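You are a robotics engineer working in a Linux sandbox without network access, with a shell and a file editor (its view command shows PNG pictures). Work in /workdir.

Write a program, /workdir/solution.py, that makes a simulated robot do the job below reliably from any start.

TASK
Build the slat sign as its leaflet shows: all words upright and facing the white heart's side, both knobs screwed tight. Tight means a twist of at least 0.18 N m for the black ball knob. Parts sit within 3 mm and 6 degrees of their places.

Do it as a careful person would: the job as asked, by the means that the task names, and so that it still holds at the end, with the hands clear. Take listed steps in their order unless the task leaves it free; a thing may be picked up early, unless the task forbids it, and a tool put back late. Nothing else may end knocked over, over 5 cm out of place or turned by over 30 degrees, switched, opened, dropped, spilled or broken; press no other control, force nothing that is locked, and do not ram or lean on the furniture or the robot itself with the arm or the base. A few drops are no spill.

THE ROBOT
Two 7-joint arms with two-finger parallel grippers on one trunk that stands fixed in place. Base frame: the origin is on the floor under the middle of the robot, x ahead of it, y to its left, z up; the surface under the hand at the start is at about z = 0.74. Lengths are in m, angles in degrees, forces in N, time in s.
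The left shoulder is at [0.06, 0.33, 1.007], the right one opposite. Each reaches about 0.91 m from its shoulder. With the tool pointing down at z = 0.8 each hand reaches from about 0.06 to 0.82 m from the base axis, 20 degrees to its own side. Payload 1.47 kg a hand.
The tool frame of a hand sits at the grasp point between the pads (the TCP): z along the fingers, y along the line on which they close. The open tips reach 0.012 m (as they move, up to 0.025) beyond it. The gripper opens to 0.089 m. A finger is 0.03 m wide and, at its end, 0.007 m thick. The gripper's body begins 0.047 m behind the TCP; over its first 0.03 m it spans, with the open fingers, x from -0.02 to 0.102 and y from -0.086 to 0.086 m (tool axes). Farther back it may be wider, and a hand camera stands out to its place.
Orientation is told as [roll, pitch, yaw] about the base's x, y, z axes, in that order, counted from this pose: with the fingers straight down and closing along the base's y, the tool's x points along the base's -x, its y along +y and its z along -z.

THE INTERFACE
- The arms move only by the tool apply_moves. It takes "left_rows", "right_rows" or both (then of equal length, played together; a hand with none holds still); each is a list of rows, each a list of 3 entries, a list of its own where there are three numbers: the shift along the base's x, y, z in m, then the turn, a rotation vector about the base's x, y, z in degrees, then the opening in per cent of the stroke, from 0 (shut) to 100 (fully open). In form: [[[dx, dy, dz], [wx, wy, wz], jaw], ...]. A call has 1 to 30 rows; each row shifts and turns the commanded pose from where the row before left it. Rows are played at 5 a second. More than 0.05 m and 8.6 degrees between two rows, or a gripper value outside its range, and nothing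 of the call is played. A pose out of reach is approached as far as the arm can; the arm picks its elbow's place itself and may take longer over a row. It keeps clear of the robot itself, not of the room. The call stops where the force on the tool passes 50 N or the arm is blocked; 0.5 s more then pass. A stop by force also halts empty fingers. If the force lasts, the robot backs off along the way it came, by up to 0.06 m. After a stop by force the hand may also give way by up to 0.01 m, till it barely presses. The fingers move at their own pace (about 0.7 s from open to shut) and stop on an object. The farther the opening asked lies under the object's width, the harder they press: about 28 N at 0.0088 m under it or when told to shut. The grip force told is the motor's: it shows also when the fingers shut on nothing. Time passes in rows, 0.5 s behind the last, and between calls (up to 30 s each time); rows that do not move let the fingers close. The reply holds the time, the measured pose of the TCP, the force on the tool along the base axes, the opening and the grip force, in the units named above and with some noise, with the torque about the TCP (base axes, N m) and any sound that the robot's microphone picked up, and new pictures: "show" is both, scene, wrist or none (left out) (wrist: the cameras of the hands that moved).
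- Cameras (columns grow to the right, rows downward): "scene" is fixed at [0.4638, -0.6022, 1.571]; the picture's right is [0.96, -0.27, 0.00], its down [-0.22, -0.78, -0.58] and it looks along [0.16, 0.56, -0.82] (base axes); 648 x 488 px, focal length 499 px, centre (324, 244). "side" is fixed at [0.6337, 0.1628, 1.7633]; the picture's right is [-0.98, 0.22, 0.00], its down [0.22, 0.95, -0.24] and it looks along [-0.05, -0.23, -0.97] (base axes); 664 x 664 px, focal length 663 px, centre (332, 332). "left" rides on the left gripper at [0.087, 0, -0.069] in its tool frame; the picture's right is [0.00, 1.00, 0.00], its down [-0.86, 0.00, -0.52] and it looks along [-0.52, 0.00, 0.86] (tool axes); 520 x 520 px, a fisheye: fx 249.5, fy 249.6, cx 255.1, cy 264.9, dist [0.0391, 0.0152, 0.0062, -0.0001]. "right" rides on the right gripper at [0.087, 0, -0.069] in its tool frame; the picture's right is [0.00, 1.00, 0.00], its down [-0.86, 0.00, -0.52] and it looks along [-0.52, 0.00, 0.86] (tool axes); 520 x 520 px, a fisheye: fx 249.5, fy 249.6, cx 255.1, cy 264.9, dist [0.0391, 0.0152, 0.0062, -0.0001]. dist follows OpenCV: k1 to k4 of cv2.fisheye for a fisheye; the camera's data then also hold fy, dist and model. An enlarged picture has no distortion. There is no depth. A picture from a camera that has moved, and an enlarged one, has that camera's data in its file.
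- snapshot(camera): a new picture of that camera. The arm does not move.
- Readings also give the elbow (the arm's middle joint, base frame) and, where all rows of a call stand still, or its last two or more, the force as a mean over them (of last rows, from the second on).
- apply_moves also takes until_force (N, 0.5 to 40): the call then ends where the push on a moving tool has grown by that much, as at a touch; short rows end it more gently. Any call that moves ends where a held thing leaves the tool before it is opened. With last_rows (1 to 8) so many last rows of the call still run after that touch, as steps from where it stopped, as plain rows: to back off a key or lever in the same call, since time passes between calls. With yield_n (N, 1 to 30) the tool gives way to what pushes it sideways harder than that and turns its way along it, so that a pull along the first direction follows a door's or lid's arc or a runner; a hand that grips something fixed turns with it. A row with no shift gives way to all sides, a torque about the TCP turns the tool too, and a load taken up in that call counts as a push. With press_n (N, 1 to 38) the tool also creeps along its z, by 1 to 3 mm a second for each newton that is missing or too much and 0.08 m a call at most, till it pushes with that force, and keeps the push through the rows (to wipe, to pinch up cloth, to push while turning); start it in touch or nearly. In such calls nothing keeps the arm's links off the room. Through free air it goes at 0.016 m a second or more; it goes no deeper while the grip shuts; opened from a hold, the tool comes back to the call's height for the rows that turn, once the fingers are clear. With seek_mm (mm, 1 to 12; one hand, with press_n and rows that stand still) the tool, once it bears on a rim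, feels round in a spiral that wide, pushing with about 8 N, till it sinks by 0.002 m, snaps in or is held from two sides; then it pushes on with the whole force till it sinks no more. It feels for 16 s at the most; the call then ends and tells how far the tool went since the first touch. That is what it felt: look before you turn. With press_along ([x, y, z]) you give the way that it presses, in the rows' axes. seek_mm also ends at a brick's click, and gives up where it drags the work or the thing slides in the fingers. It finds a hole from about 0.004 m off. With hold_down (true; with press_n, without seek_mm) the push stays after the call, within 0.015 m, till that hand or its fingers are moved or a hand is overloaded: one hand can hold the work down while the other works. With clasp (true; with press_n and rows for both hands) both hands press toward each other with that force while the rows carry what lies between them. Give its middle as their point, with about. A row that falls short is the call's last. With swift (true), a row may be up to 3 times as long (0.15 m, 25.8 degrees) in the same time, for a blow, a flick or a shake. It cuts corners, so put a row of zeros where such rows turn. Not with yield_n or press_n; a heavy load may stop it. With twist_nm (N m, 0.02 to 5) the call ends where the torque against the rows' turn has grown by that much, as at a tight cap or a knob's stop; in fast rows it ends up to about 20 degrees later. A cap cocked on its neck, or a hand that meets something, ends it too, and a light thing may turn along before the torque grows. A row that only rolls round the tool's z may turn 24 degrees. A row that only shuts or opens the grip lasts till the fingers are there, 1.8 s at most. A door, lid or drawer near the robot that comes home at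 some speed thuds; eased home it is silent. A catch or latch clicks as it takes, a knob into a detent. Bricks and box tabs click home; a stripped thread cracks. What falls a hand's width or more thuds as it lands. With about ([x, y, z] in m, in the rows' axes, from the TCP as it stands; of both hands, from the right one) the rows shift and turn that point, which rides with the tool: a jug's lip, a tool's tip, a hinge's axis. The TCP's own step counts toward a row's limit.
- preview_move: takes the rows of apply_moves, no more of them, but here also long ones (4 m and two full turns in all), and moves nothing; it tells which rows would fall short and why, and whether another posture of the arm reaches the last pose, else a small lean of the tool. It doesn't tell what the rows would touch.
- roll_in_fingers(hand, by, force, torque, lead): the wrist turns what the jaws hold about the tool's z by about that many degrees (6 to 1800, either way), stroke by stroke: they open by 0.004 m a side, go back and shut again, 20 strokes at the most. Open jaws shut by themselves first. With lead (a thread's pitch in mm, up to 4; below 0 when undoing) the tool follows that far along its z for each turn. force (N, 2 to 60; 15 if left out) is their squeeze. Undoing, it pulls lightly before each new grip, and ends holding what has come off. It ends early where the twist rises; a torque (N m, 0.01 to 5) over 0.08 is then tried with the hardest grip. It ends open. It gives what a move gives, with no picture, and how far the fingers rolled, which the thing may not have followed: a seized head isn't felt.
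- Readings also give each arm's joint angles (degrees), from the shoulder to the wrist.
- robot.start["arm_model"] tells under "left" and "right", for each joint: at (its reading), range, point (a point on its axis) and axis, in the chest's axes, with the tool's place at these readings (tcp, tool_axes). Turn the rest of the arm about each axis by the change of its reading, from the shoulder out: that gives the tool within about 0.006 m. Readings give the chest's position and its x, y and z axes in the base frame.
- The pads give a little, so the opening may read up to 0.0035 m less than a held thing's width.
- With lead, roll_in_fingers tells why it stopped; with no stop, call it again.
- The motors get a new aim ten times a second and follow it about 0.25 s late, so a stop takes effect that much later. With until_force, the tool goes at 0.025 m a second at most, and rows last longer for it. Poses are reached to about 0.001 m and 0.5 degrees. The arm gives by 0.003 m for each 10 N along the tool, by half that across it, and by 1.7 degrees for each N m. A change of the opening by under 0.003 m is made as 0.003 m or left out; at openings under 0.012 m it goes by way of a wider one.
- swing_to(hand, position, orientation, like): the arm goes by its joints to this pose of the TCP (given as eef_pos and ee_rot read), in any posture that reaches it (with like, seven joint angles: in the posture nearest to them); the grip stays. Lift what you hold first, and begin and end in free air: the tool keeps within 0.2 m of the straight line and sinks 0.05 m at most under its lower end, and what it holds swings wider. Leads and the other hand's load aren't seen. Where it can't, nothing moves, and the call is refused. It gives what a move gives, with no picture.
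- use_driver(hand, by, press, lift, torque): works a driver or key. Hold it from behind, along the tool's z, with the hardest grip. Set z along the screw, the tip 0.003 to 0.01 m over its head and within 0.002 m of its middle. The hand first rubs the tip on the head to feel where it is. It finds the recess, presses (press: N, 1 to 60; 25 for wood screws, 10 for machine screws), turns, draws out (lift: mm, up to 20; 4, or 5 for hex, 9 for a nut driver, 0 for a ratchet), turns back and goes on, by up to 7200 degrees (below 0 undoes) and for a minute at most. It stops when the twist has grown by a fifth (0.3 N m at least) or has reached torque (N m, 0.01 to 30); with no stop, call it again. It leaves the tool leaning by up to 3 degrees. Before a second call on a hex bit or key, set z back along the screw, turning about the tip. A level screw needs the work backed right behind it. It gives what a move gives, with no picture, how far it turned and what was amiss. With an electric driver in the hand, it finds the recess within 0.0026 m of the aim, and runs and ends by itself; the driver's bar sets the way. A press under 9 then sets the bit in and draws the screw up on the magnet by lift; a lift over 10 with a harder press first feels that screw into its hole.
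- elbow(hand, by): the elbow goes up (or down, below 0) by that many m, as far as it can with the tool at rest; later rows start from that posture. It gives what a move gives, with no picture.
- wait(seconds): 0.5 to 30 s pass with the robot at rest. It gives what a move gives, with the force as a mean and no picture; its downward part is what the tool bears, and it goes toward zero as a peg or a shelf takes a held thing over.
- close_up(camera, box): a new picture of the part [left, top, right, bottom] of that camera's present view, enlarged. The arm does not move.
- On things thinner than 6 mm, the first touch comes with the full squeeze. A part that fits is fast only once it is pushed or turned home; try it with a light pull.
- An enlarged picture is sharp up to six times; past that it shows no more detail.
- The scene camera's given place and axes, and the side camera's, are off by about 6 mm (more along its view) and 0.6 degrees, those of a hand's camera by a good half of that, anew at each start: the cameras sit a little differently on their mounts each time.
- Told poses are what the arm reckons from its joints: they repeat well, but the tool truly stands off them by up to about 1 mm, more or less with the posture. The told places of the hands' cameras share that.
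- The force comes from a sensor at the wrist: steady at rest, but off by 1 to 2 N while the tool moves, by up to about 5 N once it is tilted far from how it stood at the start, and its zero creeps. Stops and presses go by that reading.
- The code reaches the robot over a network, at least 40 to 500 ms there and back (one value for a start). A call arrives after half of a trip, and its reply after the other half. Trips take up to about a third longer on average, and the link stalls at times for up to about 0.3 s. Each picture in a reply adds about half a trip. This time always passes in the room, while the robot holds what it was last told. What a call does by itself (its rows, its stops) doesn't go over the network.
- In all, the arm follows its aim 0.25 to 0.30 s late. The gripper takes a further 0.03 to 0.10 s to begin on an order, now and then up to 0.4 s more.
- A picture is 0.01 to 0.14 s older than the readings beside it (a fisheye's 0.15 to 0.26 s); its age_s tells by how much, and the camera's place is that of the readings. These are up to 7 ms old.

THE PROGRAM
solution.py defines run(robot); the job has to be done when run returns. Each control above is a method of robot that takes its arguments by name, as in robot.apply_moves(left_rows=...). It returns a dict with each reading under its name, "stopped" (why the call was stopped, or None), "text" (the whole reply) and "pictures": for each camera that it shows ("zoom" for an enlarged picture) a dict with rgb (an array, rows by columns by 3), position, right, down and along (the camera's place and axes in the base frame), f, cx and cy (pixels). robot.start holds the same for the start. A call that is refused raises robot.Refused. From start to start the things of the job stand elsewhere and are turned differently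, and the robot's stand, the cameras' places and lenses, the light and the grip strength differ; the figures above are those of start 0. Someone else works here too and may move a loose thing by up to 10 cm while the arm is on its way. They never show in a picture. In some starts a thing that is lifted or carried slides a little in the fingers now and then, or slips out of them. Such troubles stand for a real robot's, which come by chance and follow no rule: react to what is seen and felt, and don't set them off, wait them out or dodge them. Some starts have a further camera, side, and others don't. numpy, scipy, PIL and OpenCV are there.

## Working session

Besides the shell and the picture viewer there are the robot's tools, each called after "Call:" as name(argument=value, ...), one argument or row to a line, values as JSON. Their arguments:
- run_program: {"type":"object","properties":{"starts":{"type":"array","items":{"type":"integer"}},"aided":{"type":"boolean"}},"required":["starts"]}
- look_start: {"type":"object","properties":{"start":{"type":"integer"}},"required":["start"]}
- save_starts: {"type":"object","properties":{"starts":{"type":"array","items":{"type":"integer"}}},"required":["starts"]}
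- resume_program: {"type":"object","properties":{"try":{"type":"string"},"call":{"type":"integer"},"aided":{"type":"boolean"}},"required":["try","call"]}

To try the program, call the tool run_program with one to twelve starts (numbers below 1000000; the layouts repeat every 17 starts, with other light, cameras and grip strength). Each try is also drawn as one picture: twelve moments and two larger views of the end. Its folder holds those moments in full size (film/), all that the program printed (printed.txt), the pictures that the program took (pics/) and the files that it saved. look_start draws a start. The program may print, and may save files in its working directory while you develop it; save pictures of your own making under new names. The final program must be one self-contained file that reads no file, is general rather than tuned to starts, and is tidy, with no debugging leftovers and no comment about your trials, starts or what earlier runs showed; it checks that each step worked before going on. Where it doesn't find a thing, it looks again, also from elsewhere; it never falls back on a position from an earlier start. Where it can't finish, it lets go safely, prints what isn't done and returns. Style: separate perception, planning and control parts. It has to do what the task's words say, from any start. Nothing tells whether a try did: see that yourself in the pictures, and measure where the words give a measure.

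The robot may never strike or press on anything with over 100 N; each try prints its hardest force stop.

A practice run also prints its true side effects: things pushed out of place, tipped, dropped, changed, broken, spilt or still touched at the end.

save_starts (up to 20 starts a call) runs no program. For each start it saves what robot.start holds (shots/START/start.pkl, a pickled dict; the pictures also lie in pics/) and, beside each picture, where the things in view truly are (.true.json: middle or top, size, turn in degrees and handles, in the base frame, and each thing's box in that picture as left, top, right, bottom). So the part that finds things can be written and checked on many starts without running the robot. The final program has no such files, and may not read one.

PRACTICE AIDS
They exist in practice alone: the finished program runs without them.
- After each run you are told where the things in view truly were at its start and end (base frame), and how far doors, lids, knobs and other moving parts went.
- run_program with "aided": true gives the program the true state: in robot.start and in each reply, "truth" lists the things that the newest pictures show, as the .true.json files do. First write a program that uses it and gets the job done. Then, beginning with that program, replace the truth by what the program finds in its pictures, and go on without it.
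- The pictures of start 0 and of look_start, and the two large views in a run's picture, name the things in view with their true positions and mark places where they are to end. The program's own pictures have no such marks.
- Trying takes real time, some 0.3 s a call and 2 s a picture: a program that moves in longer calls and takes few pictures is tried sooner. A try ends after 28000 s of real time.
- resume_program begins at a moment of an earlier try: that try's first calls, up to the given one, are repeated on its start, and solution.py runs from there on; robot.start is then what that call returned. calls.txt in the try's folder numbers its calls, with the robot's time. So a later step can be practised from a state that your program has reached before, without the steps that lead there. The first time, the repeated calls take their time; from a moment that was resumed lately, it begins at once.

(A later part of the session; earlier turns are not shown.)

```bash
cd /workdir && cat src/d_fit.py src/e_find.py src/f_scene.py
```

```text
# ======================================================================================
# Perception: fitting a shape's edges to pictures
# ======================================================================================

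ANY_MOVE = (0, 1, 2, 3, 4, 5)  # shifts along x, y, z, then turns about them
LEVEL_MOVE = (0, 1, 2, 5)
BETWEEN_PADS = (0, 1, 2, 4, 5)
SLIDE = (0, 1, 5)
SHIFT = (0, 1, 2)


@dataclass
class Fit:
    pose: np.ndarray
    outline: float = 0.0  # the share of the shape's outline that the pictures bear out
    detail: float = 0.0  # how closely they bear out all of its sharp edges, 0 to 1
    evidence: float = 0.0  # how many more spots on those edges are seen than missed
    fill: float = 0.0  # the share of it that shows its colour

    @property
    def quality(self):
        return self.outline * min(self.fill / 0.8, 1.0)


def hidden(points, eye, solids):
    """Whether one of the solids, each a pose and a box, lies between the points and the eye."""
    result = np.zeros(len(points), bool)
    for place, (low, high) in solids:
        back = inverse(place)
        start = apply(back, points)
        way = apply(back, eye) - start + 1e-12
        a, b = (low - start) / way, (high - start) / way
        enter, leave = np.minimum(a, b).max(axis=1), np.maximum(a, b).min(axis=1)
        result |= (enter < leave) & (leave > 0) & (enter < 1)
    return result


def round_outline(shape, place, view, solids):
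    points = apply(place, shape.surface)
    sight = axes_zx(place[:3, 3] - view.position, view.pose[:3, 0])
    x, y, depth = ((points - view.position) @ sight).T
    sectors = np.degrees(np.arctan2(y, x)) // 7.5
    order = np.lexsort((-np.hypot(x, y) / depth, sectors))
    points = points[order[np.unique(sectors[order], return_index=True)[1]]]
    across = unit(np.cross(np.roll(points, -1, axis=0) - np.roll(points, 1, axis=0), points - view.position))
    keep = view.sees(points) & ~hidden(points, view.position, solids)
    return points[keep], np.cross(sight[:, 2], across)[keep], across[keep], keep[keep], ~keep[keep]


def visible_edges(shape, place, view, solids):
    """Edge spots that a view shows: places, directions along and across, which are outline, which soft."""
    if shape.edges is None:
        return round_outline(shape, place, view, solids)
    edges, r = shape.edges, place[:3, :3]
    points, a, b = apply(place, edges[:, :3]), edges[:, 3:6] @ r.T, edges[:, 6:9] @ r.T
    sight = unit(view.position - points)
    facing_a, facing_b = np.sum(a * sight, axis=1), np.sum(b * sight, axis=1)
    outline = facing_a * facing_b < 0
    keep = outline | ((np.minimum(facing_a, facing_b) > 0.08) & (edges[:, 10] > 0))
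    edges, points, a, b, sight, outline = (x[keep] for x in (edges, points, a, b, sight, outline))
    along, out = unit(np.cross(a, b)), unit(a + b)
    across = unit(np.cross(along, sight))
    across *= np.where(np.sum(across * out, axis=1) < 0, -1, 1)[:, None]
    points = points + edges[:, 9:10] * np.where(outline[:, None], across, out)
    solids = [(place, box) for box in shape.boxes] + list(solids)
    keep = view.sees(points) & ~hidden(points + out * (0.0004 + 0.5 * edges[:, 9:10]), view.position, solids)
    soft = (edges[:, 9] > 0) & ~outline
    return points[keep], along[keep], across[keep], (outline & (edges[:, 11] > 0))[keep], soft[keep]


def edge_offsets(view, colour, spots, reach):
    """Looks across each edge spot for the picture's edge. Gives its offset and its strength."""
    points, along, across, outline, _ = spots
    pixel = np.linalg.norm(points - view.position, axis=1).mean() / view.focal[0]
    reach = max(reach, 2 * pixel)
    step = max(reach / 14, 0.6 * pixel)
    ticks = np.arange(-int(reach / step) - 4, int(reach / step) + 5) * step
    probes = (points[:, None, None] + across[:, None, None] * ticks[:, None, None]
              + along[:, None, None] * np.arange(-2, 3)[:, None] * max(pixel, 0.0003))
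    pixels = view.project(probes)
    profile = np.sqrt(read_pixels(view.rgb, pixels).mean(axis=2) + 8) * 20
    strength = np.linalg.norm(ndimage.gaussian_filter1d(profile, 1.2, axis=1, order=1, mode="nearest"), axis=2)
    appeal = np.minimum(strength, 12 + 0.2 * strength) * np.exp(-0.7 * (ticks / reach) ** 2)
    inside = read_pixels(view.colour(colour), pixels).mean(axis=2) / 255
    fall = -ndimage.gaussian_filter1d(inside, 2.0, axis=1, order=1, mode="nearest") * 5
    appeal[outline] *= np.clip(fall[outline] + 0.25, 0.03, 1)
    appeal[:, 1:-1] *= (strength[:, 1:-1] >= strength[:, :-2]) & (strength[:, 1:-1] >= strength[:, 2:])
    appeal *= ndimage.minimum_filter1d(read_pixels(view.clear, pixels).min(axis=2), 7, axis=1)
    best = appeal[:, 3:-3].argmax(axis=1) + 3
    rows = np.arange(len(points))
    before, peak, after = (strength[rows, best + k] for k in (-1, 0, 1))
    offset = ticks[best] + step * np.clip(0.5 * (after - before) / (2 * peak - before - after + 1e-6), -0.5, 0.5)
    return offset, peak * (appeal[rows, best] > 0), pixel


def colour_fill(shape, colour, place, views, solids):
    """The share of a shape that shows its colour in the views."""
    inset = 0.007 if shape is KNOB else 0.002
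    points = apply(place, box_surface(shape.boxes[0][0] + inset, shape.boxes[0][1] - inset, shape.size.max() / 12))
    seen = [view.sees(points) & ~hidden(points, view.position, solids) for view in views]
    shown = np.concatenate([view.sample(view.colour(colour), points[mask]) for view, mask in zip(views, seen)])
    return shown.sum() / 255 / max(len(shown), 1)


def fit_edges(shape, colour, place, views, moves=ANY_MOVE, reach=0.006, solids=(), axes=np.eye(3), finest=0.0008):
    """Moves a shape until its edges lie on those in the views. The allowed moves are told in the given axes."""
    reaches = [reach] + list(np.geomspace(reach, finest, 2 + int(2 * np.log2(reach / finest)))) + [finest]
    for reach in reaches:
        middle = apply(place, shape.middle)
        rows = []
        for view in views:
            spots = visible_edges(shape, place, view, solids)
            points, _, across, outline, soft = spots
            if len(points) >= 5:
                offset, strength, pixel = edge_offsets(view, colour, spots, reach)
                rows.append((np.c_[across @ axes, np.cross(points - middle, across) @ axes][:, moves], offset,
                             strength, np.full(len(points), max(reach / 3, 0.6 * pixel)), outline, soft))
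        if not rows:
            return Fit(place)
        slopes, offsets, strengths, scales, outline, soft = map(np.concatenate, zip(*rows))
        trust = np.clip((strengths - 1.2) / 4, 0, 1) * np.where(soft, 0.2, 1)
        stiffness = np.diag(np.r_[[1.0] * 3, [shape.size.max() ** 2 / 16] * 3][list(moves)]) / reach ** 2
        change = np.zeros(len(moves))
        for widen in (3, 2, 1, 1, 1):
            weights = trust / (scales ** 2 + (offsets - slopes @ change) ** 2 / widen ** 2)
            change = np.linalg.solve((slopes.T * weights) @ slopes + stiffness, (slopes.T * weights) @ offsets)
        full = np.zeros(6)
        full[list(moves)] = change
        place = shifted(turned(place, axes @ np.degrees(full[3:]), middle), axes @ full[:3])
    misses = np.where(trust > 0.15, np.abs(offsets - slopes @ change) / scales, np.inf)
    return Fit(place, np.sum(misses[outline] < 2) / (outline.sum() + 3), np.mean(1 / (1 + misses[~soft] ** 2)),
               np.sum(np.sign(1.5 - misses[~soft])), colour_fill(shape, colour, place, views, solids))


# ======================================================================================
# Perception: finding things on the table
# ======================================================================================

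CELL = 0.003
PART_COLOURS = ("brown", "green", "white", "black")
RESTING = {FOOT: [(0, 0, 0)],
           POST: [(0, 0, 0), (0, 90, 0), (120 / 3 ** 0.5,) * 3, (0, 60, 0), (0, 45, 0), (0, 30, 0)],
           SLAT: [(0, 0, 0), (90, 0, 0), (0, 90, 0), (0, 20, 0), (0, 45, 0)],
           RAIL: [(0, 0, 0), (90, 0, 0), (0, 12, 0), (0, 35, 0)],
           KNOB: [(0, 0, 0)]}  # turns into the ways in which a part may stand, lie or lean


def nearest_views(views, point, count):
    seeing = [view for view in views if view.sees(point[None])[0]]
    return sorted(seeing, key=lambda view: np.linalg.norm(view.position - point))[:count]


def colour_share(views, colour, points):
    """For each point, the share of the views that show the colour there."""
    votes, weights = 0.0, 0.5
    for view in views:
        pixels = view.project(points)
        seen = read_pixels(view.clear, pixels).astype(float)
        votes, weights = votes + seen * read_pixels(view.colour(colour), pixels) / 255, weights + seen
    return votes / weights


def find_board(views, height):
    grid = level_grid(height, CELL)
    labels, _ = ndimage.label(ndimage.binary_opening(colour_share(views, "blue", grid) > 0.5, iterations=2))
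    sizes = np.bincount(labels.ravel())
    corners = cv2.boxPoints(cv2.minAreaRect(grid[(labels > 0) & (sizes[labels] > 1500)][:, :2].astype(np.float32)))
    across = min(corners[1] - corners[0], corners[2] - corners[1], key=np.linalg.norm)
    rough = pose(np.r_[corners.mean(axis=0), height], rot(EZ * heading(across)))
    board = fit_edges(BOARD, "blue", rough, views, SLIDE, reach=0.012, finest=0.002).pose
    pegs = np.mean(BOARD.boxes[1:], axis=1)
    return min(board, board @ HALF_TURN, key=lambda place: colour_share(views, "blue", apply(place, pegs)).mean())


def find_leaflet(views, table_z):
    """Finds the leaflet by its lower edge: white paper above, none on the table before it or to its sides."""
    grid = level_grid(table_z, CELL)
    paper, ground = (colour_share(views, "white", grid + EZ * up).astype(np.float32) for up in (0.005, 0.0))
    along = np.linspace(-0.2, 0.2, 21)
    inside = np.c_[np.full(21, 0.003), along]
    outside = np.r_[inside - (0.012, 0), [(x, y) for x in (0.003, 0.01) for y in (-0.23, -0.22, 0.22, 0.23)]]
    seeds = np.argwhere(paper > 0.5)[::2]
    guesses = []
    for yaw in np.arange(-60, 60, 1.5):
        high, low = (read_pixels(image, (seeds[:, None] + spots @ rot(EZ * yaw)[:2, :2].T / CELL)[..., ::-1])
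                     for image, spots in ((paper, inside), (ground, outside)))
        scores = high.mean(axis=1) - low.mean(axis=1)
        place = pose(grid[tuple(seeds[scores.argmax()])], rot(EZ * yaw) @ rot(EY * LEAFLET_LEAN))
        guesses.append((scores.max(), place))
    rough = max(guesses, key=lambda guess: guess[0])[1]
    return fit_edges(LEAFLET, "white", rough, views, SLIDE, reach=0.015, finest=0.003).pose


class Votes:
    """For each cell of the space over the table, the share of the views that show each colour there."""

    def __init__(self, views, board):
        self.board, self.table_z = board, board[2, 3] - BOARD_THICKNESS
        ground = level_grid(self.table_z + CELL / 2, CELL)
        rows, columns = np.array(ground.shape[:2]) // 8
        coarse = ground[:8 * rows:8, :8 * columns:8] + 3.5 * CELL * (EX + EY)
        self.origin = ground[0, 0]
        self.shares = np.zeros((len(PART_COLOURS), 8 * rows, 8 * columns, 72), np.uint8)
        layers = []
        for view in views:
            steep = view.rays(np.dstack(np.indices(view.clear.shape)[::-1])) @ view.pose[2, :3] < -0.5
            seen = view.clear * steep
            layers.append((view, seen, np.dstack([view.colour(name) * seen for name in PART_COLOURS])))
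        for level in range(self.shares.shape[3]):
            votes = np.zeros((8 * rows, 8 * columns, len(PART_COLOURS)), np.uint16)
            count = np.zeros(votes.shape[:2], np.uint8)
            for view, seen, colours in layers:
                pixels = cv2.resize(view.project(coarse + EZ * CELL * level).astype(np.float32), None, fx=8, fy=8)
                votes += cv2.remap(colours, pixels, None, cv2.INTER_LINEAR)
                count += cv2.remap(seen, pixels, None, cv2.INTER_LINEAR)
            self.shares[..., level] = np.minimum(votes.transpose(2, 0, 1) / (count + np.float32(0.7)), 255)

    def unexplained(self, shares, solids):
        """A colour's shares without the cells of known solids, and the spots at which it stands out."""
        cells = np.argwhere(shares > 60)
        points = self.origin + CELL * cells
        taken = box_distance(points, self.board, BENCH + [(-0.05, 0.08, 0), (0, -0.08, 1)]) > 0
        for place, box in solids:
            taken |= box_distance(points, place, box) < 0.003
        free = shares.copy()
        free[tuple(cells[taken].T)] = 0
        surround = np.mean([shares[tuple(np.clip(cells + step, 0, np.array(shares.shape) - 1).T)]
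                            for step in itertools.product((-14, 0, 14), (-14, 0, 14), (0,))], axis=0)
        return free, points[free[tuple(cells.T)] > np.maximum(130, surround + 50)]

    def remoteness(self, points):
        """0 over the board and close to it, 1 far from it."""
        return ramp(box_distance(points * (1, 1, 0) + EZ * self.table_z, self.board, BOARD.boxes[0]), 0.04, 0.12)

    def scores(self, shape, shares, free, middles, turns, order=1):
        """How well the shape is filled with a colour, and not flanked by it, at each middle with each turn."""
        half, inset = shape.size / 2, 0.0065 if shape is KNOB else 0.003
        inside = box_surface(inset - half, half - inset, 0.016)
        around = box_surface(inset - half - 0.011, half - inset + 0.011, 0.02)
        around = around[np.sum(np.abs(around) > half, axis=1) == 1]
        filled, flanked = (ndimage.map_coordinates(
            volume, (middles[:, :, None] + turns @ spots.T - self.origin[:, None]).transpose(1, 0, 2) / CELL,
            order=order, mode="nearest") for volume, spots in ((free, inside), (shares, around)))
        sideways = 1.15 - np.abs(turns[:, 2]) @ (np.abs(around) > half).T
        contrast = (filled.mean(axis=1) - 0.9 * np.average(flanked, axis=1, weights=sideways)) / 255
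        lowest = middles[:, 2] - np.abs(turns[:, 2]) @ half - self.table_z
        unsupported = np.abs(lowest - np.clip(lowest, -0.002, 0.035))
        return contrast * (1 - 0.2 * self.remoteness(middles)) - 30 * unsupported

    def candidates(self, shape, colour, solids):
        """Likely poses of a shape of that colour, each with its score; the best first."""
        shares = self.shares[PART_COLOURS.index(colour)]
        free, seeds = self.unexplained(shares, solids)
        if not len(seeds):
            return []
        score = functools.partial(self.scores, shape, shares, free)
        random = np.random.default_rng(0)
        seeds = seeds[np.argsort(random.random(len(seeds)) * (1 + 3 * self.remoteness(seeds)))[:1200]]
        tries = [rot(EZ * yaw) @ rot(rest) for rest in RESTING[shape]
                 for yaw in range(0, 1 if shape is KNOB else 360, 24)]
        scores = np.array([score(seeds, np.tile(turn, (len(seeds), 1, 1)), order=0) for turn in tries])
        best = spread_out(seeds, scores.max(axis=0), 0.008, 80)
        middles, turns, scores = climb(shape, score, seeds[best], np.array(tries)[scores.argmax(axis=0)[best]], random)
        return [(scores[k], pose(middles[k] - turns[k] @ shape.middle, turns[k]))
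                for k in spread_out(middles, scores, 0.02, 16) if scores[k] > max(0.15, 0.5 * scores.max())]


def climb(shape, score, middles, turns, random):
    """Betters poses of a shape by ever smaller random steps. Gives their middles, turns and scores."""
    scores = score(middles, turns)
    levers = np.sqrt(np.sum(shape.size ** 2) - shape.size ** 2) / 2
    may_turn = {KNOB: (0, 0, 0), FOOT: (0, 0, 1)}.get(shape, (1, 1, 1))
    for size in np.geomspace(0.01, 0.001, 160):
        steps = random.normal(0, size, (2, len(middles), 3)) * (random.random((2, len(middles), 3)) < 0.35)
        moved = middles + np.einsum("nij,nj->ni", turns, steps[0])
        swung = turns @ Rotation.from_rotvec(steps[1] * may_turn / levers).as_matrix()
        new = score(moved, swung)
        better = new > scores
        middles[better], turns[better], scores[better] = moved[better], swung[better], new[better]
    return middles, turns, scores


def rolled(shape, place):
    """A rough pose, and others in which a long part is rolled about its length."""
    if shape in (FOOT, KNOB):
        return [place]
    length = np.eye(3)[shape.size.argmax()]
    up = place[2, :3] - length * (place[2, :3] @ length)
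    rolls = [45, 90, 135]
    if np.linalg.norm(up) > 0.3:  # it lies, and most likely on one of its sides
        rolls = [np.degrees(np.arctan2(np.cross(side, up) @ length, side @ up)) for side in np.eye(3)[length == 0]]
    return [spun(shape, place, length * roll) for roll in [0] + rolls]


def find_part(part, votes, views, solids):
    """The best fit of a part among the places where its colour shows."""
    shape, best, best_merit = part.shape, Fit(None), 0.0
    moves = {FOOT: LEVEL_MOVE, KNOB: SHIFT}.get(shape, ANY_MOVE)
    votes.fits = []  #DEV
    for rank, (score, place) in enumerate(votes.candidates(shape, part.colour, solids)):
        if rank >= 4 and best.quality > 0.75:
            break
        near = nearest_views(views, apply(place, shape.middle), 6)
        for start in rolled(shape, place):
            fit = fit_edges(shape, part.colour, start, near, moves, 0.01, solids, finest=0.002)
            apart = np.all([box_distance(apply(fit.pose, shape.surface), *solid) > 0 for solid in solids], axis=0)
            votes.fits.append(fit); fit.score = score * apart.mean()  #DEV
            merit = score * apart.mean() * fit.quality * fit.detail
            if merit > best_merit:
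                best, best_merit = fit, merit
    return best


def spread_out(points, scores, distance, count):
    """The numbers of the best points, no two of them closer than the distance."""
    chosen, scores = [], scores.copy()
    while len(chosen) < count and np.isfinite(scores.max()):
        chosen.append(scores.argmax())
        scores[np.linalg.norm(points - points[chosen[-1]], axis=1) < distance] = -np.inf
    return chosen


# ======================================================================================
# Perception: what is known of the table
# ======================================================================================

FOUND = 0.5  # the least quality of a fit that is believed


class Scene:
    def __init__(self):
        self.board = self.leaflet = None
        self.foot = Part("foot", FOOT, "brown")
        self.posts = [Part(f"{which} post", POST, "white") for which in ("first", "second")]
        self.slats = [Part(f"{colour} slat", SLAT, colour) for colour in WORDS]
        self.rail = Part("rail", RAIL, "brown")
        self.knobs = [Part(f"{which} knob", KNOB, "black") for which in ("first", "second")]
        self.parts = [self.foot, *self.posts, self.rail, *self.slats, *self.knobs]  # the larger ones first

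    @property
    def built(self):
        return [part for part in self.parts if part.seat is not None]

    @property
    def loose(self):
        return [part for part in self.parts if part.seat is None and part is not self.foot]

    def solids(self, *without):
        """The board, the leaflet and the parts, each as poses with boxes."""
        fixed = [(self.leaflet, EASEL)] + [(self.board, box) for box in BOARD.boxes]
        return fixed + [solid for part in self.parts if part.pose is not None and part not in without
                        for solid in part.solids]

    def sign_corners(self):
        return np.concatenate([apply(part.pose, part.shape.corners) for part in [self.foot] + self.built])

    def put_sign(self, place):
        self.foot.pose = place
        for part in self.built:
            part.pose = place @ part.seat

    def find_furniture(self, views, board_z):
        self.leaflet = find_leaflet(views, board_z - BOARD_THICKNESS)
        self.board = find_board(views, board_z)

    def find_sign(self, votes, views, taken):
        """Finds the foot, under whatever is built on it."""
        foot = self.foot
        if self.built:
            starts = [foot.pose] + [min(place, place @ HALF_TURN, key=lambda way: pose_gap(way, foot.pose)[1])
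                                    for _, place in votes.candidates(FOOT, foot.colour, taken)[:6]]
            fits = [fit_edges(FOOT, foot.colour, start, nearest_views(views, start[:3, 3], 8), LEVEL_MOVE, 0.01,
                              [(start @ part.seat, part.shape.boxes[0]) for part in self.built], finest=0.002)
                    for start in starts]
            fit = max(fits, key=lambda other: other.quality)
        else:
            fit = find_part(foot, votes, views, taken)
        trace_fit("found", foot, fit)  #DEV
        if fit.quality < FOUND:
            raise Setback("the foot isn't in sight")
        self.put_sign(fit.pose)

    def find_parts(self, views):
        """Finds the sign and all loose parts anew."""
        votes = Votes(views, self.board)
        taken = [(self.leaflet, EASEL + [[-0.008], [0.008]]), (self.board, BOARD.boxes[0] - EZ * 0.003)]
        self.find_sign(votes, views, taken)
        taken += [solid for part in [self.foot] + self.built for solid in part.solids]
        for part in self.loose:
            fit = find_part(part, votes, views, taken)
            part.pose = levelled(part.shape, fit.pose, 0.004) if fit.quality > FOUND else None
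            trace_fit("found", part, fit)  #DEV
            if part.pose is not None:
                taken += part.solids

    def refit(self, part, views, moves, reach):
        fit = fit_edges(part.shape, part.colour, part.pose, views, moves, reach, self.solids(part))
        trace_fit("refit", part, fit)  #DEV
        return fit

    def refit_sign(self, views):
        """Measures the foot, and how the posts stand on it within their play."""
        fit = self.refit(self.foot, views, LEVEL_MOVE, 0.008)
        if fit.quality < FOUND:
            raise Setback("the foot isn't where it was")
        self.put_sign(fit.pose)
        if not self.built:
            self.foot.pose, _ = orient_foot(self.foot, views, ())
        for post in self.posts:
            if post.seat is not None:
                fit = self.refit(post, views, ANY_MOVE, 0.004)
                standing = shifted(fit.pose, EZ * (post.pose[2, 3] - fit.pose[2, 3]))
                if fit.quality > FOUND and pose_gap(standing, post.pose)[0] < 0.004:
                    post.pose = standing

    def sign_shows(self, view):
        """Whether a view shows the sign where it is thought to be."""
        parts = [part for part in [self.foot] + self.built if part.shape is not SLAT]
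        fits = [fit_edges(part.shape, part.colour, part.pose, [view], SHIFT, 0.003, self.solids(part), finest=0.0015)
                for part in parts]
        print("   shows", [fit.evidence for fit in fits])  #DEV
        return sum(fit.evidence for fit in fits) >= 0

    def is_reversed(self, slat, views):
        """Whether the views show a slat's word upside down or on its back."""
        place, sure = orient_slat(slat, views, self.solids(slat))
        return sure and pose_gap(place, slat.pose)[1] > 90

    def fit_over_seat(self, part, views):
        """The best fit of a part in its seat, or stuck on the way down to it."""
        seat, solids = self.foot.pose @ part.seat, self.solids(part)
        travel = POST_TOP + 0.016 - part.seat[2, 3] if part.shape is SLAT else 0.02
        moves = {KNOB: SHIFT, SLAT: (2, 4)}.get(part.shape, ANY_MOVE)
        fits = [fit_edges(part.shape, part.colour, shifted(seat, EZ * height), views, moves, 0.005,
                          solids, self.foot.pose[:3, :3]) for height in np.arange(0, travel, 0.008)]

        def merit(fit):
            legible = part.shape is SLAT and word_match(part.colour, fit.pose, views, solids) > LEGIBLE
            return fit.quality * fit.detail * (1.2 if fit is fits[0] else 1) + legible

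        trace_fit("seat", part, max(fits, key=merit))  #DEV
        return max(fits, key=merit)
```

```bash
cd /workdir && ls -la runs/031_start1074/; cat runs/031_start1074/printed.txt | tail; tail -5 runs/031_start1074/calls.txt; cat trace.py; ls runs | tail -14; free -g; nproc
```

```text
total 12452
drwxr-xr-x   4 agent agent     4096 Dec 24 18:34 .
drwxr-xr-x 102 agent agent     4096 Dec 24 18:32 ..
-rw-r--r--   1 agent agent      735 Jan  1  1970 calls.txt
drwxr-xr-x   2 agent agent     4096 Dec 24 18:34 film
-rw-r--r--   1 agent agent  1451077 Jan  1  1970 film.png
-rw-r--r--   1 agent agent      763 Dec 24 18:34 fits.pkl
-rw-r--r--   1 agent agent     2339 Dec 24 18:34 out.txt
drwxr-xr-x   2 agent agent     4096 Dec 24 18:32 pics
-rw-r--r--   1 agent agent        0 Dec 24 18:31 printed.txt
-rw-r--r--   1 agent agent   110346 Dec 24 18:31 solution.py
-rw-r--r--   1 agent agent 11153643 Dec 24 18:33 views.pkl
34 55.1 s apply_moves
35 55.5 s snapshot
36 56.1 s close_up
37 56.7 s close_up
38 57.2 s snapshot
import sys,pickle,time
np.set_printoptions(suppress=True,linewidth=200,legacy='1.25')
TR={'n':0,'truth':None,'t0':time.time()}
def mm(v): return np.round(np.asarray(v)*1000,1)
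def pp(P): return f"{mm(P[:3,3])}{rotvec(P).round(1)}"
def trace_call(rig,name,a,r):
    TR['n']+=1; TR['truth']=r.get('truth')
    if name in('snapshot','close_up','preview_move'): return
    hs=[a['hand']] if 'hand' in a else [h for h in HANDS if h+'_rows' in a]
    opt={k:v for k,v in a.items() if k not in('hand','left_rows','right_rows','position','orientation','like')}
    extra=' '.join(l for l in r['text'].split('\n') if not l.startswith(('left','right','chest','time','truth','stopped')))[:300]
    for h in hs:
        print(f"   #{TR['n']} t{r['time']:.0f} {name[:5]} {h[0]} {opt or ''} {mm(r[h+'_eef_pos'])} {r[h+'_ee_rot']} F{r[h+'_wrist_force']} M{r[h+'_moment'][2]} w{r[h+'_grip_width']*1000:.1f} {('STOP '+str(r['stopped'])) if r['stopped'] else ''} {extra}")
def trace_view(rig,hand,view,picture):
    p={k:v for k,v in picture.items() if k!='rgb'}; c=rig.calibration[hand]
    p.update(jpg=cv2.imencode('.png',view.rgb)[1],cam=hand,cal=(c.mount,c.shift,c.offset,c.gains),opening=view.opening,arm=view.arm_points,n=TR['n'],truth=TR['truth'])
    view.n=TR['n']
    with open('views.pkl','ab') as f: pickle.dump(p,f)
def trace_fit(what,part,fit):
    if fit.pose is None: print(' ',what,part.name,'NONE'); return
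    c=apply(fit.pose,(part.shape.corners.min(0)+part.shape.corners.max(0))/2)
    key=part.name if part.shape is SLAT else part.shape.kind
    T=[t for t in TR['truth'] or [] if key in t['name']]; e=''
    if T:
        t=min(T,key=lambda t:np.linalg.norm(t['centre']-c)); e=f"| err {mm(c-t['centre'])} yaw {t['yaw']} tilt {t['tilt']}"
    ch='' if part.pose is None else 'ch %.1fmm %.1fdeg'%tuple(np.multiply(pose_gap(part.pose,fit.pose),(1000,1)))
    print(f"  {what} #{TR['n']} {part.name} {mm(c)} y{heading(fit.pose[:3,0]):.1f} T{angle_between(fit.pose[:3,2],EZ):.1f} {ch} o{fit.outline:.2f} d{fit.detail:.2f} f{fit.fill:.2f} {e}")
    if TR['n']:
        with open('fits.pkl','ab') as f: pickle.dump((TR['n'],what,part.name,part.pose,fit.pose),f)
023_start135
025_start127
031_start1005
031_start1014
031_start1015
031_start1020
031_start1029
031_start1052
031_start1069
031_start1074
031_start1083
031_start1084
031_start1098
031_start124
               total        used        free      shared  buff/cache   available
Mem:               3           0           3           0           0           3
Swap:              0           0           0
2
```

```bash
cd /workdir && cat src/j_rig.py src/k_skills.py
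```

```text
# ======================================================================================
# Control: plain moves and pictures
# ======================================================================================

MOST_ROWS = 30  # in one call
SETTLE = 4  # still rows after which the arm is at rest


class Rig:
    """The robot with its latest readings."""

    def __init__(self, robot):
        self.robot = robot
        self.readings = dict(robot.start)
        chest = pose(self.readings["chest position"], np.transpose(self.readings["chest axes"]))
        self.arms = {hand: Arm(self.readings["arm_model"][hand], chest) for hand in HANDS}
        self.calibration = {hand: Calibration() for hand in HANDS}
        self.aim = {hand: self.tool(hand) for hand in HANDS}
        self.opening = {hand: STROKE for hand in HANDS}
        self.lens = {hand: self.snapshot(hand) for hand in HANDS}

    def tool(self, hand):
        turn = Rotation.from_euler("xyz", self.readings[hand + "_ee_rot"], degrees=True)
        return pose(self.readings[hand + "_eef_pos"], turn.as_matrix() @ TOOL_DOWN)

    def width(self, hand):
        return self.readings[hand + "_grip_width"]

    def joints(self, hand):
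        return np.array(self.readings[hand + "_joint angles"])

    def call(self, name, **arguments):
        try:
            reply = getattr(self.robot, name)(**arguments)
        except self.robot.Refused as refusal:
            raise Setback(f"{name} was refused: {refusal}") from refusal
        self.readings.update(reply)
        trace_call(self, name, arguments, reply)  #DEV
        return reply

    def rows(self, hand, goal, step, turn_step=8.0):
        """Rows that take the hand's aim straight to a goal."""
        shift, turn = goal[:3, 3] - self.aim[hand][:3, 3], rotvec(goal @ inverse(self.aim[hand]))
        count = int(max(np.linalg.norm(shift) / step, np.linalg.norm(turn) / turn_step) + 0.999)
        self.aim[hand] = goal
        return [[(shift / count).tolist(), (turn / count).tolist()] for _ in range(count)]

    def play(self, rows, rest, **options):
        """Plays each hand's rows, then holds still for some. Gives why it was stopped, or None."""
        count = max(max(map(len, rows.values())) + rest, 1)
        full = {hand + "_rows": [row + [100 * self.opening[hand] / STROKE]
                                 for row in own + [[[0, 0, 0], [0, 0, 0]]] * (count - len(own))]
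                for hand, own in rows.items()}
        for first in range(0, count, MOST_ROWS):
            batch = {key: own[first:first + MOST_ROWS] for key, own in full.items()}
            stopped = self.call("apply_moves", **batch, **options)["stopped"]
            if stopped:
                self.aim.update({hand: self.tool(hand) for hand in rows})
                return stopped
        return None

    def move(self, hand, *goals, step=0.04, rest=0):
        """Moves through free air."""
        stopped = self.play({hand: [row for goal in goals for row in self.rows(hand, goal, step)]}, rest)
        if stopped or pose_gap(self.aim[hand], self.tool(hand))[0] > 0.015:
            self.aim[hand] = self.tool(hand)
            raise Setback(f"the {hand} hand didn't get there: {stopped or 'out of reach'}")

    def feel(self, hand, goal, force, step=0.005, rest=1):
        """Moves toward a pose until the hand meets that force. Gives how far it stopped short."""
        stopped = self.play({hand: self.rows(hand, goal, step)}, rest, until_force=force)
        if not stopped and pose_gap(goal, self.tool(hand))[0] > 0.003:  # the arm is still on its way
            self.play({hand: []}, 2)
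        return pose_gap(goal, self.tool(hand))[0]

    def settle(self, hand, goal, point):
        """Eases the hand to a pose, and makes up for what a point that rides with it is still off."""
        if self.feel(hand, goal, force=6, step=0.004, rest=SETTLE) > 0.004:
            raise Setback(f"the {hand} hand met something on its way")
        miss = (point - apply(self.tool(hand) @ inverse(goal), point)) * (1, 1, 0)
        print("      home", mm(miss))  #DEV
        if np.linalg.norm(miss) > 0.0006:
            self.move(hand, shifted(self.aim[hand], miss), rest=2)

    def set_opening(self, hand, opening):
        self.opening[hand] = opening
        self.play({hand: []}, 2)

    def swing(self, hand, goal):
        """Goes to a pose by the joints or, where the arm finds no such way, in a straight line."""
        posture = self.arms[hand].posture(goal)
        if posture is None:
            raise Setback(f"the {hand} hand can't reach {goal[:3, 3].round(2)}")
        angles = Rotation.from_matrix(goal[:3, :3] @ TOOL_DOWN).as_euler("xyz", degrees=True)
        try:
            stopped = self.call("swing_to", hand=hand, position=goal[:3, 3].tolist(), orientation=angles.tolist(),
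                                like=posture.tolist())["stopped"]
        except Setback:
            print("swing refused")  #DEV
            self.move(hand, goal)
            return
        self.aim[hand] = self.tool(hand) if stopped else goal
        if stopped:
            raise Setback(f"the {hand} hand didn't get there: {stopped}")

    def roll(self, hand, angle, squeeze, torque):
        """Screws down what is between the fingers. Gives whether the twist rose to that torque."""
        stopped = self.call("roll_in_fingers", hand=hand, by=angle, force=squeeze, torque=torque, lead=1.0)["stopped"]
        self.aim[hand], self.opening[hand] = self.tool(hand), self.width(hand)
        return "torque" in (stopped or "")

    def view_of(self, hand, picture):
        arm_points = np.concatenate([arm.links(self.joints(name)) for name, arm in self.arms.items()])
        view = View(picture, self.width(hand), self.calibration[hand], arm_points)
        trace_view(self, hand, view, picture)  #DEV
        return view

    def snapshot(self, hand):
        return self.view_of(hand, self.call("snapshot", camera=hand)["pictures"][hand])

    def close_up(self, hand, points, margin=0.015):
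        """An enlarged view of the points."""
        lens, calibration = self.lens[hand], self.calibration[hand]
        local = apply(inverse(self.tool(hand) @ calibration.mount @ calibration.offset), points)
        pixels = lens.pixels_of(local)
        spare = margin * lens.focal[0] / np.linalg.norm(local, axis=1, keepdims=True)
        low, high = (pixels - spare).min(axis=0), (pixels + spare).max(axis=0)
        half = int(np.clip((high - low).max() / 2, 40, 200))
        x, y = np.clip((low + high) / 2, half, np.array(lens.rgb.shape[1::-1]) - half).astype(int).tolist()
        reply = self.call("close_up", camera=hand, box=[x - half, y - half, x + half, y + half])
        return self.view_of(hand, reply["pictures"]["zoom"])


# ======================================================================================
# Control: looking, picking and setting down
# ======================================================================================

# Where the left hand looks from in a survey: x, y and yaw. The right one mirrors them.
STATIONS = [(0.42, 0.38, 25), (0.42, 0.38, 110), (0.42, 0.38, 195), (0.42, 0.38, 280), (0.6, 0.36, 180),
            (0.58, 0.1, 180), (0.4, 0.1, 265), (0.4, 0.1, 180), (0.4, 0.1, 95), (0.4, 0.1, 10)]


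class Hands:
    """Moves over the table, one hand at a time, and keeps the scene up to date."""

    def __init__(self, robot):
        self.rig, self.scene = Rig(robot), Scene()
        self.planner = Planner(self.scene, self.rig.arms)
        self.load = None
        self.scans = 0

    def rise(self, hand):
        load = self.load if self.load and self.load.hand == hand else None
        way = self.planner.way_up(hand, self.rig.aim[hand], load)
        if pose_gap(way[0], way[-1])[0] > 0.01:
            self.rig.move(hand, *way, step=0.03 if load else 0.045)

    def park(self, hand):
        if pose_gap(self.rig.tool(hand), PARK[hand])[0] > 0.01:
            self.rise(hand)
            self.rig.swing(hand, PARK[hand])

    def go(self, hand, tool):
        """Travels over everything to a pose, and comes to rest there."""
        self.park(OTHER[hand])
        self.rise(hand)
        way = self.planner.way_up(hand, tool, self.load)
        self.rig.swing(hand, way[-1])
        self.rig.move(hand, *way[::-1], step=0.03, rest=SETTLE)
        self.check_grip()

    def scan(self):
        """Looks over the whole table with both hands, each time from slightly other places. Gives the views."""
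        rig = self.rig
        ahead, twist = ((0, 0), (0.04, 15), (-0.04, -15))[self.scans % 3]
        self.scans += 1
        views, tools, finger_views = ({hand: [] for hand in HANDS} for _ in range(3))
        for number, stations in enumerate(zip(STATIONS, STATIONS[::-1])):
            goals = {hand: pose((x + ahead, SIDE[hand] * y, CRUISE + 0.055), pointing_down(SIDE[hand] * (yaw + twist)))
                     for hand, (x, y, yaw) in zip(HANDS, stations)}
            for hand in HANDS if number == 0 else ():
                self.rise(hand)
                rig.swing(hand, goals[hand])
                rig.opening[hand] = STROKE
            rig.play({hand: rig.rows(hand, goals[hand], 0.045) for hand in HANDS}, SETTLE)
            for hand, station in zip(HANDS, stations):
                views[hand].append(rig.snapshot(hand))
                tools[hand].append(rig.tool(hand))
                if station is STATIONS[-1] and self.scene.board is None:
                    fingers = apply(rig.tool(hand), [EY * -0.047, EY * 0.047])
                    finger_views[hand] = [rig.close_up(hand, [finger], 0.028) for finger in fingers]
        both = views["left"] + views["right"]
        if self.scene.board is None:
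            heights = {}
            for hand in HANDS:
                rig.calibration[hand], heights[hand] = calibrate(views[hand], tools[hand], finger_views[hand])
            self.scene.find_furniture(both, np.mean(list(heights.values())))
        return both

    def survey(self):
        """Finds all parts anew, and looks again while one is missing."""
        for _ in range(3):
            self.scene.find_parts(self.scan())
            if all(part.pose is not None for part in self.scene.parts):
                return

    def nearest_hand(self, target):
        return min(HANDS, key=lambda hand: np.linalg.norm(target - self.rig.arms[hand].shoulder)
                   + 0.3 * np.linalg.norm(target - self.rig.tool(hand)[:3, 3]))

    def look_at(self, hand, points, bearings):
        """Close views of the points from each bearing."""
        target, views = (points.min(axis=0) + points.max(axis=0)) / 2, []
        for bearing in bearings:
            tool = self.planner.viewpoint(hand, target, bearing, heading(-self.rig.tool(hand)[:3, 0]))
            if tool is not None:
                self.rig.opening[hand] = STROKE
                self.go(hand, tool)
                views.append(self.rig.close_up(hand, points))
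        if not views:
            raise Setback(f"the {hand} hand can't look at {target.round(2)}")
        return views

    def inspect(self, part):
        """Measures how a loose part lies. Gives whether it shows which way round it is."""
        if part.pose is None:
            raise Setback(f"the {part.name} isn't in sight")
        bearing = heading(part.pose[:3, :3] @ (0.4 if self.scans % 2 else -0.4, 1, 0.6))
        turns = (0, 120, 240) if part.shape is KNOB else (0, 180)
        views = self.look_at(self.nearest_hand(part.middle), apply(part.pose, part.shape.corners),
                             [bearing + turn for turn in turns])
        fit, sure = examine(part, views, self.scene.solids(part))
        trace_fit("exam", part, fit)  #DEV
        if fit.quality < FOUND:
            raise Setback(f"the {part.name} isn't where it was")
        part.pose = fit.pose
        if part.shape is KNOB:
            part.pose = pose(part.middle, axes_zx(fit.pose[:3, 2], 0.001 * EX - EZ))
        return sure

    def check_grip(self):
        if self.load and abs(self.rig.width(self.load.hand) - self.load.width) > 0.0045:
            raise Setback(f"the {self.load.part.name} isn't in the fingers as it should be")

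    def take_hold(self, part, hand, grasp):
        rig = self.rig
        self.rise(hand)
        rig.opening[hand] = opening_for(grasp.width)
        self.go(hand, over(part.pose @ grasp.tool))
        view = rig.close_up(hand, apply(part.pose, part.shape.corners))
        fit = self.scene.refit(part, [view], (0, 1) if part.shape is KNOB else SLIDE, 0.005)
        if fit.quality < FOUND:
            raise Setback(f"the {part.name} isn't where it was")
        part.pose, tool = fit.pose, fit.pose @ grasp.tool
        rig.move(hand, over(tool, HOVER - 0.01))
        if rig.feel(hand, tool, force=6) > 0.004:
            raise Setback(f"the fingers met something on their way to the {part.name}")
        rig.set_opening(hand, 0.0)
        print("      grip", rig.readings[hand + "_grip_force"])  #DEV
        if abs(rig.width(hand) - grasp.width) > 0.0045:
            rig.set_opening(hand, opening_for(max(grasp.width, rig.width(hand))))
            raise Setback(f"the fingers didn't get hold of the {part.name}")
        slid = apply(inverse(rig.tool(hand)), tool[:3, 3]) * (1, 0, 1)
        self.load = Load(hand, part, shifted(inverse(grasp.tool), slid), grasp.width)

    def pick(self, transfer):
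        self.take_hold(transfer.part, transfer.hand, transfer.grasp)
        self.rig.move(transfer.hand, shifted(self.rig.aim[transfer.hand], EZ * 0.02), step=0.007)
        self.check_grip()

    def measure_load(self, margin=0.0):
        """Measures how the load sits in the fingers; with a margin, only a plain change counts."""
        load, part = self.load, self.load.part
        view = self.rig.close_up(load.hand, apply(self.rig.tool(load.hand) @ load.pose, part.shape.corners))
        fit = fit_load(load, view, margin)
        if fit is None:
            trace_fit("held", replace(part, pose=view.tool @ load.pose), Fit(view.tool @ load.pose))  #DEV
            raise Setback(f"the {part.name} isn't in the fingers as it should be")
        trace_fit("held", replace(part, pose=view.tool @ load.pose), fit); print("      in hand", pp(inverse(load.pose) @ inverse(view.tool) @ fit.pose))  #DEV
        load.pose = inverse(view.tool) @ fit.pose

    def let_go(self):
        load, rig = self.load, self.rig
        load.part.pose, load.part.seat, self.load = rig.tool(load.hand) @ load.pose, load.seat, None
        rig.set_opening(load.hand, opening_for(load.width))
        rig.move(load.hand, over(rig.aim[load.hand]), step=0.012)
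        self.rise(load.hand)

    def set_down(self, place, measure=True):
        load, rig = self.load, self.rig
        load.seat = None
        self.go(load.hand, shifted(place, EZ * 0.04) @ inverse(load.pose))
        if measure:
            self.measure_load()
            rig.settle(load.hand, shifted(place, EZ * 0.006) @ inverse(load.pose), place[:3, 3])
        rig.feel(load.hand, shifted(place, -EZ * 0.008) @ inverse(load.pose), force=3 if measure else 7, step=0.001)
        self.let_go()

    def free_hands(self):
        """Puts away what is held, and lifts both hands clear."""
        load = self.load
        if load:
            self.rig.play({load.hand: []}, SETTLE)
            width = self.rig.width(load.hand)
            if width < 0.003 or self.rig.opening[load.hand]:
                self.let_go()
            else:
                load.width = width
                self.set_down(self.planner.place_for(load), measure=False)
        for hand in HANDS:
            self.rise(hand)
```

```bash
cd /workdir && cat src/l_job.py; cat t32.py
```

```text
# ======================================================================================
# Control: building the sign
# ======================================================================================

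TRIES = 10  # for each part
SEATED = 0.003  # a part that is no higher than this over its seat is home
KNOB_CATCH = 0.0023  # a knob that sinks this far below the stud's end is on it
SNUG = 0.15  # N m: the twist at which a knob has run down onto the rail
# The twists to which a knob is tightened, in N m; each stroke in which the fingers slip leads on to the next.
TIGHTENING = 3 * [0.25] + 3 * [0.22] + 3 * [0.2] + 8 * [0.19]
# Where a part is tried around its aim: shifts along and across the sign, and of its ends against each other.
TAPS = 0.0011 * np.array([(0, 0, 0), (0, 1, 0), (0, -1, 0), (1, 0, 0), (-1, 0, 0), (0, 0, 1), (0, 0, -1),
                          (1, 1, 1), (-1, -1, 1), (1, -1, -1), (-1, 1, -1)])


class Builder(Hands):
    def __init__(self, robot):
        super().__init__(robot)
        self.tight = set()

    def measure_sign(self, hand, swerve=0):
        """Measures the sign from its back and its front, with an empty hand. Gives the views."""
        front = heading(-self.scene.foot.pose[:3, 1]) + swerve
        views = self.look_at(hand, self.scene.sign_corners(), (front + 180, front))
        self.scene.refit_sign(views)
        return views

    def bring_over(self, entry):
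        """Takes the load over its entry pose. It stops beside the sign to look at both."""
        load, scene = self.load, self.scene
        above = shifted(entry, EZ * 0.025)
        top = self.planner.way_up(load.hand, above @ inverse(load.pose), load)[-1]
        across = scene.foot.pose[:3, 1]
        across = across * np.sign(across @ (self.rig.arms[load.hand].shoulder - top[:3, 3]))
        aside = self.planner.within_reach(load.hand, shifted(top, across * 0.08))
        self.go(load.hand, top if aside is None else aside)
        view = self.rig.close_up(load.hand, scene.sign_corners(), 0.008)
        view.cover(apply(view.tool @ load.pose, load.part.shape.surface))
        if not scene.sign_shows(view):
            raise Setback("the sign isn't where it was")
        self.measure_load()
        self.go(load.hand, above @ inverse(load.pose))
        self.measure_load(margin=0.12)

    def tap(self, place, depth):
        """Lowers the load lightly through a pose, by that depth at most. Gives how far it sank below it."""
        load, rig = self.load, self.rig
        start = shifted(place, EZ * 0.005)
        rig.settle(load.hand, start @ inverse(load.pose), start[:3, 3])
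        force = 8 if load.part.shape is POST else 3.5
        rig.feel(load.hand, shifted(rig.aim[load.hand], -EZ * (0.005 + depth)), force, step=0.001)
        self.check_grip()
        print("   tap sunk", mm(place[2, 3] - (rig.tool(load.hand) @ load.pose)[2, 3]))  #DEV
        return place[2, 3] - (rig.tool(load.hand) @ load.pose)[2, 3]

    def lift_off(self, sunk):
        self.rig.move(self.load.hand, shifted(self.rig.aim[self.load.hand], EZ * (max(sunk, 0) + 0.005)), rest=1)

    def tap_in(self, entry, seat, spread):
        """Taps the load down at and around its entry pose. Gives whether it found its way in."""
        load, shape = self.load, self.load.part.shape
        self.bring_over(entry)
        load.seat = seat
        caught, axes = 0.011, self.scene.foot.pose[:3, :3]
        if shape is KNOB:  # it sinks so little that the stud's height is felt first, beside the hole
            rim = self.tap(shifted(entry, self.rig.tool(load.hand)[:3, 1] * 0.005), 0.006)
            self.lift_off(rim)
            caught = np.clip(rim, -0.0015, 0.0007) + KNOB_CATCH
        for along, across, skew in TAPS * spread:
            twist = EZ * np.degrees(2 * skew / shape.size[0])
            sunk = self.tap(shifted(turned(entry, twist, entry[:3, 3]), axes @ (along, across, 0)), caught + 0.004)
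            if sunk > caught:
                return True
            self.lift_off(sunk)
        return False

    def lower_home(self):
        """Slides the load down to its seat, or as far as the hand fits between the posts."""
        load, rig = self.load, self.rig
        tool = rig.aim[load.hand]
        depth = (tool @ load.pose)[2, 3] - (self.scene.foot.pose @ load.seat)[2, 3] + 0.004
        goal = shifted(tool, -EZ * self.planner.deepest(load, tool, depth))
        for force in (6, 12):
            if rig.feel(load.hand, goal, force, step=0.003) < 0.006:
                break

    def screw_tight(self):
        """Runs the held knob down its stud, then tightens it until five short strokes have met the full twist."""
        load, rig = self.load, self.rig
        axis = (rig.tool(load.hand) @ load.pose)[:2, 3]
        lowest = (self.scene.foot.pose @ load.seat @ FITTING_GRASPS[KNOB][0].tool)[2, 3]

        def turn(angle, squeeze, torque):
            met = rig.roll(load.hand, angle, squeeze, torque)
            now = rig.tool(load.hand)
            rig.move(load.hand, pose(np.r_[axis, max(now[2, 3], lowest)], axes_zx(-EZ, now[:3, 0])), rest=2)
            return met

        turn(40, 20, SNUG)
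        if not any(turn(720, 20, SNUG) for _ in range(4)):
            return
        firm_strokes = 0
        for torque in TIGHTENING:
            while turn(30, 60, torque):
                firm_strokes += 1
                if firm_strokes == 5:
                    self.tight.add(load.part)
                    return

    def drive_home(self):
        if self.load.part.shape is KNOB:
            self.screw_tight()
        else:
            self.lower_home()
        self.let_go()

    def fit_in(self, transfer):
        self.measure_sign(transfer.hand)
        entry = entry_pose(transfer.part, transfer.seat, self.scene)
        self.pick(transfer)
        if not any(self.tap_in(entry, transfer.seat, spread) for spread in (1, 2, 3)):
            raise Setback(f"the {transfer.part.name} doesn't go in")
        self.drive_home()

    def fetch(self, part):
        """Takes a loose part to its seat, setting it down on the way as often as that needs."""
        for _ in range(6):
            sure = self.inspect(part)
            transfer = self.planner.next_transfer(part, 0 if sure else 1)
            if transfer is None:
                raise Setback(f"no hand can take the {part.name}")
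            if transfer.seat is not None:
                self.fit_in(transfer)
                return
            print("   via", transfer.part.name, transfer.hand, transfer.place[2, :3].round(1), transfer.place[:2, 3].round(2))  #DEV
            self.pick(transfer)
            self.set_down(transfer.place)
        raise Setback(f"the {part.name} doesn't stay upright")

    def height_over_seat(self, part):
        """Looks how far over its seat a part is stuck; if it isn't there at all, it counts as loose again."""
        for swerve in (0, 30):
            views = self.measure_sign(self.nearest_hand(self.scene.foot.middle), swerve)
            fit = self.scene.fit_over_seat(part, views)
            if fit.quality > FOUND:
                print("   seated", part.name, mm(fit.pose[2, 3] - (self.scene.foot.pose @ part.seat)[2, 3]), round(pose_gap(fit.pose, self.scene.foot.pose @ part.seat)[1], 1), part.shape is SLAT and round(word_match(part.colour, fit.pose, views, self.scene.solids(part)), 2))  #DEV
                part.pose = fit.pose
                if part.shape is SLAT and self.scene.is_reversed(part, views):
                    break
                return fit.pose[2, 3] - (self.scene.foot.pose @ part.seat)[2, 3]
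        part.seat = None
        raise Setback(f"the {part.name} isn't in the sign as it should be")

    def press_down(self, slat):
        """Frees a slat that has jammed in the grooves, by a push on its higher half."""
        rig, seat = self.rig, self.scene.foot.pose @ slat.seat
        presses = [press for press in PRESSES if press.tool[0, 3] * slat.pose[2, 0] >= 0]
        for _, hand, press in self.planner.picks(slat, seat, presses)[:1]:
            home = seat @ press.tool
            rig.opening[hand] = 0.0
            self.go(hand, over(home, (slat.pose @ press.tool - home)[2, 3] + 0.025))
            rig.feel(hand, over(home, -0.006), force=15, step=0.002)
            rig.move(hand, over(rig.aim[hand]), step=0.012)
            self.rise(hand)

    def drive_again(self, part):
        self.tight.discard(part)
        for _, hand, grasp in self.planner.picks(part, part.pose, FITTING_GRASPS[part.shape])[:1]:
            self.take_hold(part, hand, grasp)
            self.load.seat = part.seat
            self.drive_home()

    def build_in(self, part):
        if part.seat is None:
            self.fetch(part)
        for _ in range(2):
            if self.height_over_seat(part) < SEATED and (part.shape is not KNOB or part in self.tight):
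                return
            if part.shape is SLAT:
                self.press_down(part)
            else:
                self.drive_again(part)
        if self.height_over_seat(part) > SEATED:
            raise Setback(f"the {part.name} doesn't go all the way down")

    def place_foot(self, foot):
        """Moves the foot if the hands can't work well where it lies."""
        self.inspect(foot)
        transfer = self.planner.better_site() if self.planner.site_strain(foot.pose) else None
        if transfer:
            self.pick(transfer)
            self.set_down(transfer.place)
            self.inspect(foot)

    def persist(self, step, part):
        """Does a step. After a setback it frees the hands, looks over the table again and starts the step anew."""
        for attempt in range(TRIES):
            try:
                if attempt or not self.scans:
                    self.free_hands()
                    self.survey()
                print("==", part.name, "t", self.rig.readings["time"], "real", round(time.time() - TR["t0"]))  #DEV
                step(part)
                return True
            except (Setback, ValueError, cv2.error) as setback:  # the latter two: pictures with nothing to go by
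                isinstance(setback, Setback) or __import__("traceback").print_exc(file=sys.stdout)  #DEV
                print(f"Setback: {setback}.")
        return False

    def build(self):
        """Builds the sign in the leaflet's order. Gives the parts that aren't in place."""
        scene = self.scene
        order = [scene.foot, *scene.posts, *scene.slats, scene.rail, *scene.knobs]
        while order and self.persist(self.place_foot if order[0] is scene.foot else self.build_in, order[0]):
            order.pop(0)
        return order

    def withdraw(self):
        for _ in range(2):
            try:
                self.free_hands()
                for hand in HANDS:
                    self.park(hand)
                return
            except Setback as setback:
                print(f"Setback: {setback}.")


def run(robot):
    sys.stdout = open("out.txt", "w", buffering=1)  #DEV
    builder = Builder(robot)
    missing = builder.build()
    builder.withdraw()
    if missing:
        print("The sign isn't finished. Not in place: " + ", ".join(part.name for part in missing) + ".")
    elif len(builder.tight) < 2:
        print("The sign is built, but the fingers slip before both knobs are tight.")
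    else:
        print("The sign is built and both knobs are tight.")
from dev import *
import io,contextlib,re
from multiprocessing import Pool
def surveys(d):
    F=list(stream(f'runs/{d}/fits.pkl')); return sorted({f[0] for f in F if f[1]=='found'}),F
def setup(d,n):
    ns,F=surveys(d); P=[p for p in stream(f'runs/{d}/views.pkl')]
    cal={p['cam']:p['cal'] for p in P if p['n']>38}
    def views(n):
        V=[]
        for p in [p for p in P if 2<p['n']<=n and p.get('model')=='fisheye'][-20:]:
            p=dict(p); p['rgb']=cv2.imdecode(p['jpg'],1); V.append(View(p,p['opening'],Calibration(*cal[p['cam']]),p['arm']))
        return V
    if len(cal)<2: return None,None
    V=views(ns[0]); S=Scene(); S.leaflet,S.board=find_leaflet(V,.739),find_board(V,.748)
    for f in F:
        if f[0]<n:
            p=[p for p in S.parts if p.name==f[2]][0]; p.pose=f[4]
            if f[1]=='seat' and p.seat is None: p.seat=min(seats_of(p,S),key=lambda s:pose_gap(S.foot.pose@s,p.pose)[0])
    return S,(V if n==ns[0] else views(n))
def one(a):
    d,n=a; S,V=setup(d,n); s=io.StringIO(); t0=time.time()
    if S is None: return f'{d} skipped'
    with contextlib.redirect_stdout(s): S.find_parts(V)
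    L=[re.sub(r'\s+',' ',l)[10:] for l in s.getvalue().split('\n') if 'NONE' in l or re.search(r' o0\.[0-6]| f0\.[0-5]',l)]
    return f'{d} #{n} {time.time()-t0:.0f}s '+' || '.join(L)
if __name__=='__main__':
    A=[]
    for a in sys.argv[1:]:
        if ':' in a: A.append((a.split(':')[0],int(a.split(':')[1])))
        else: A+=[(d[5:],n) for d in sorted(glob.glob('runs/'+a)) for n in surveys(d[5:])[0]]
    for o in Pool(2).imap(one,A): print(o,flush=True)
```

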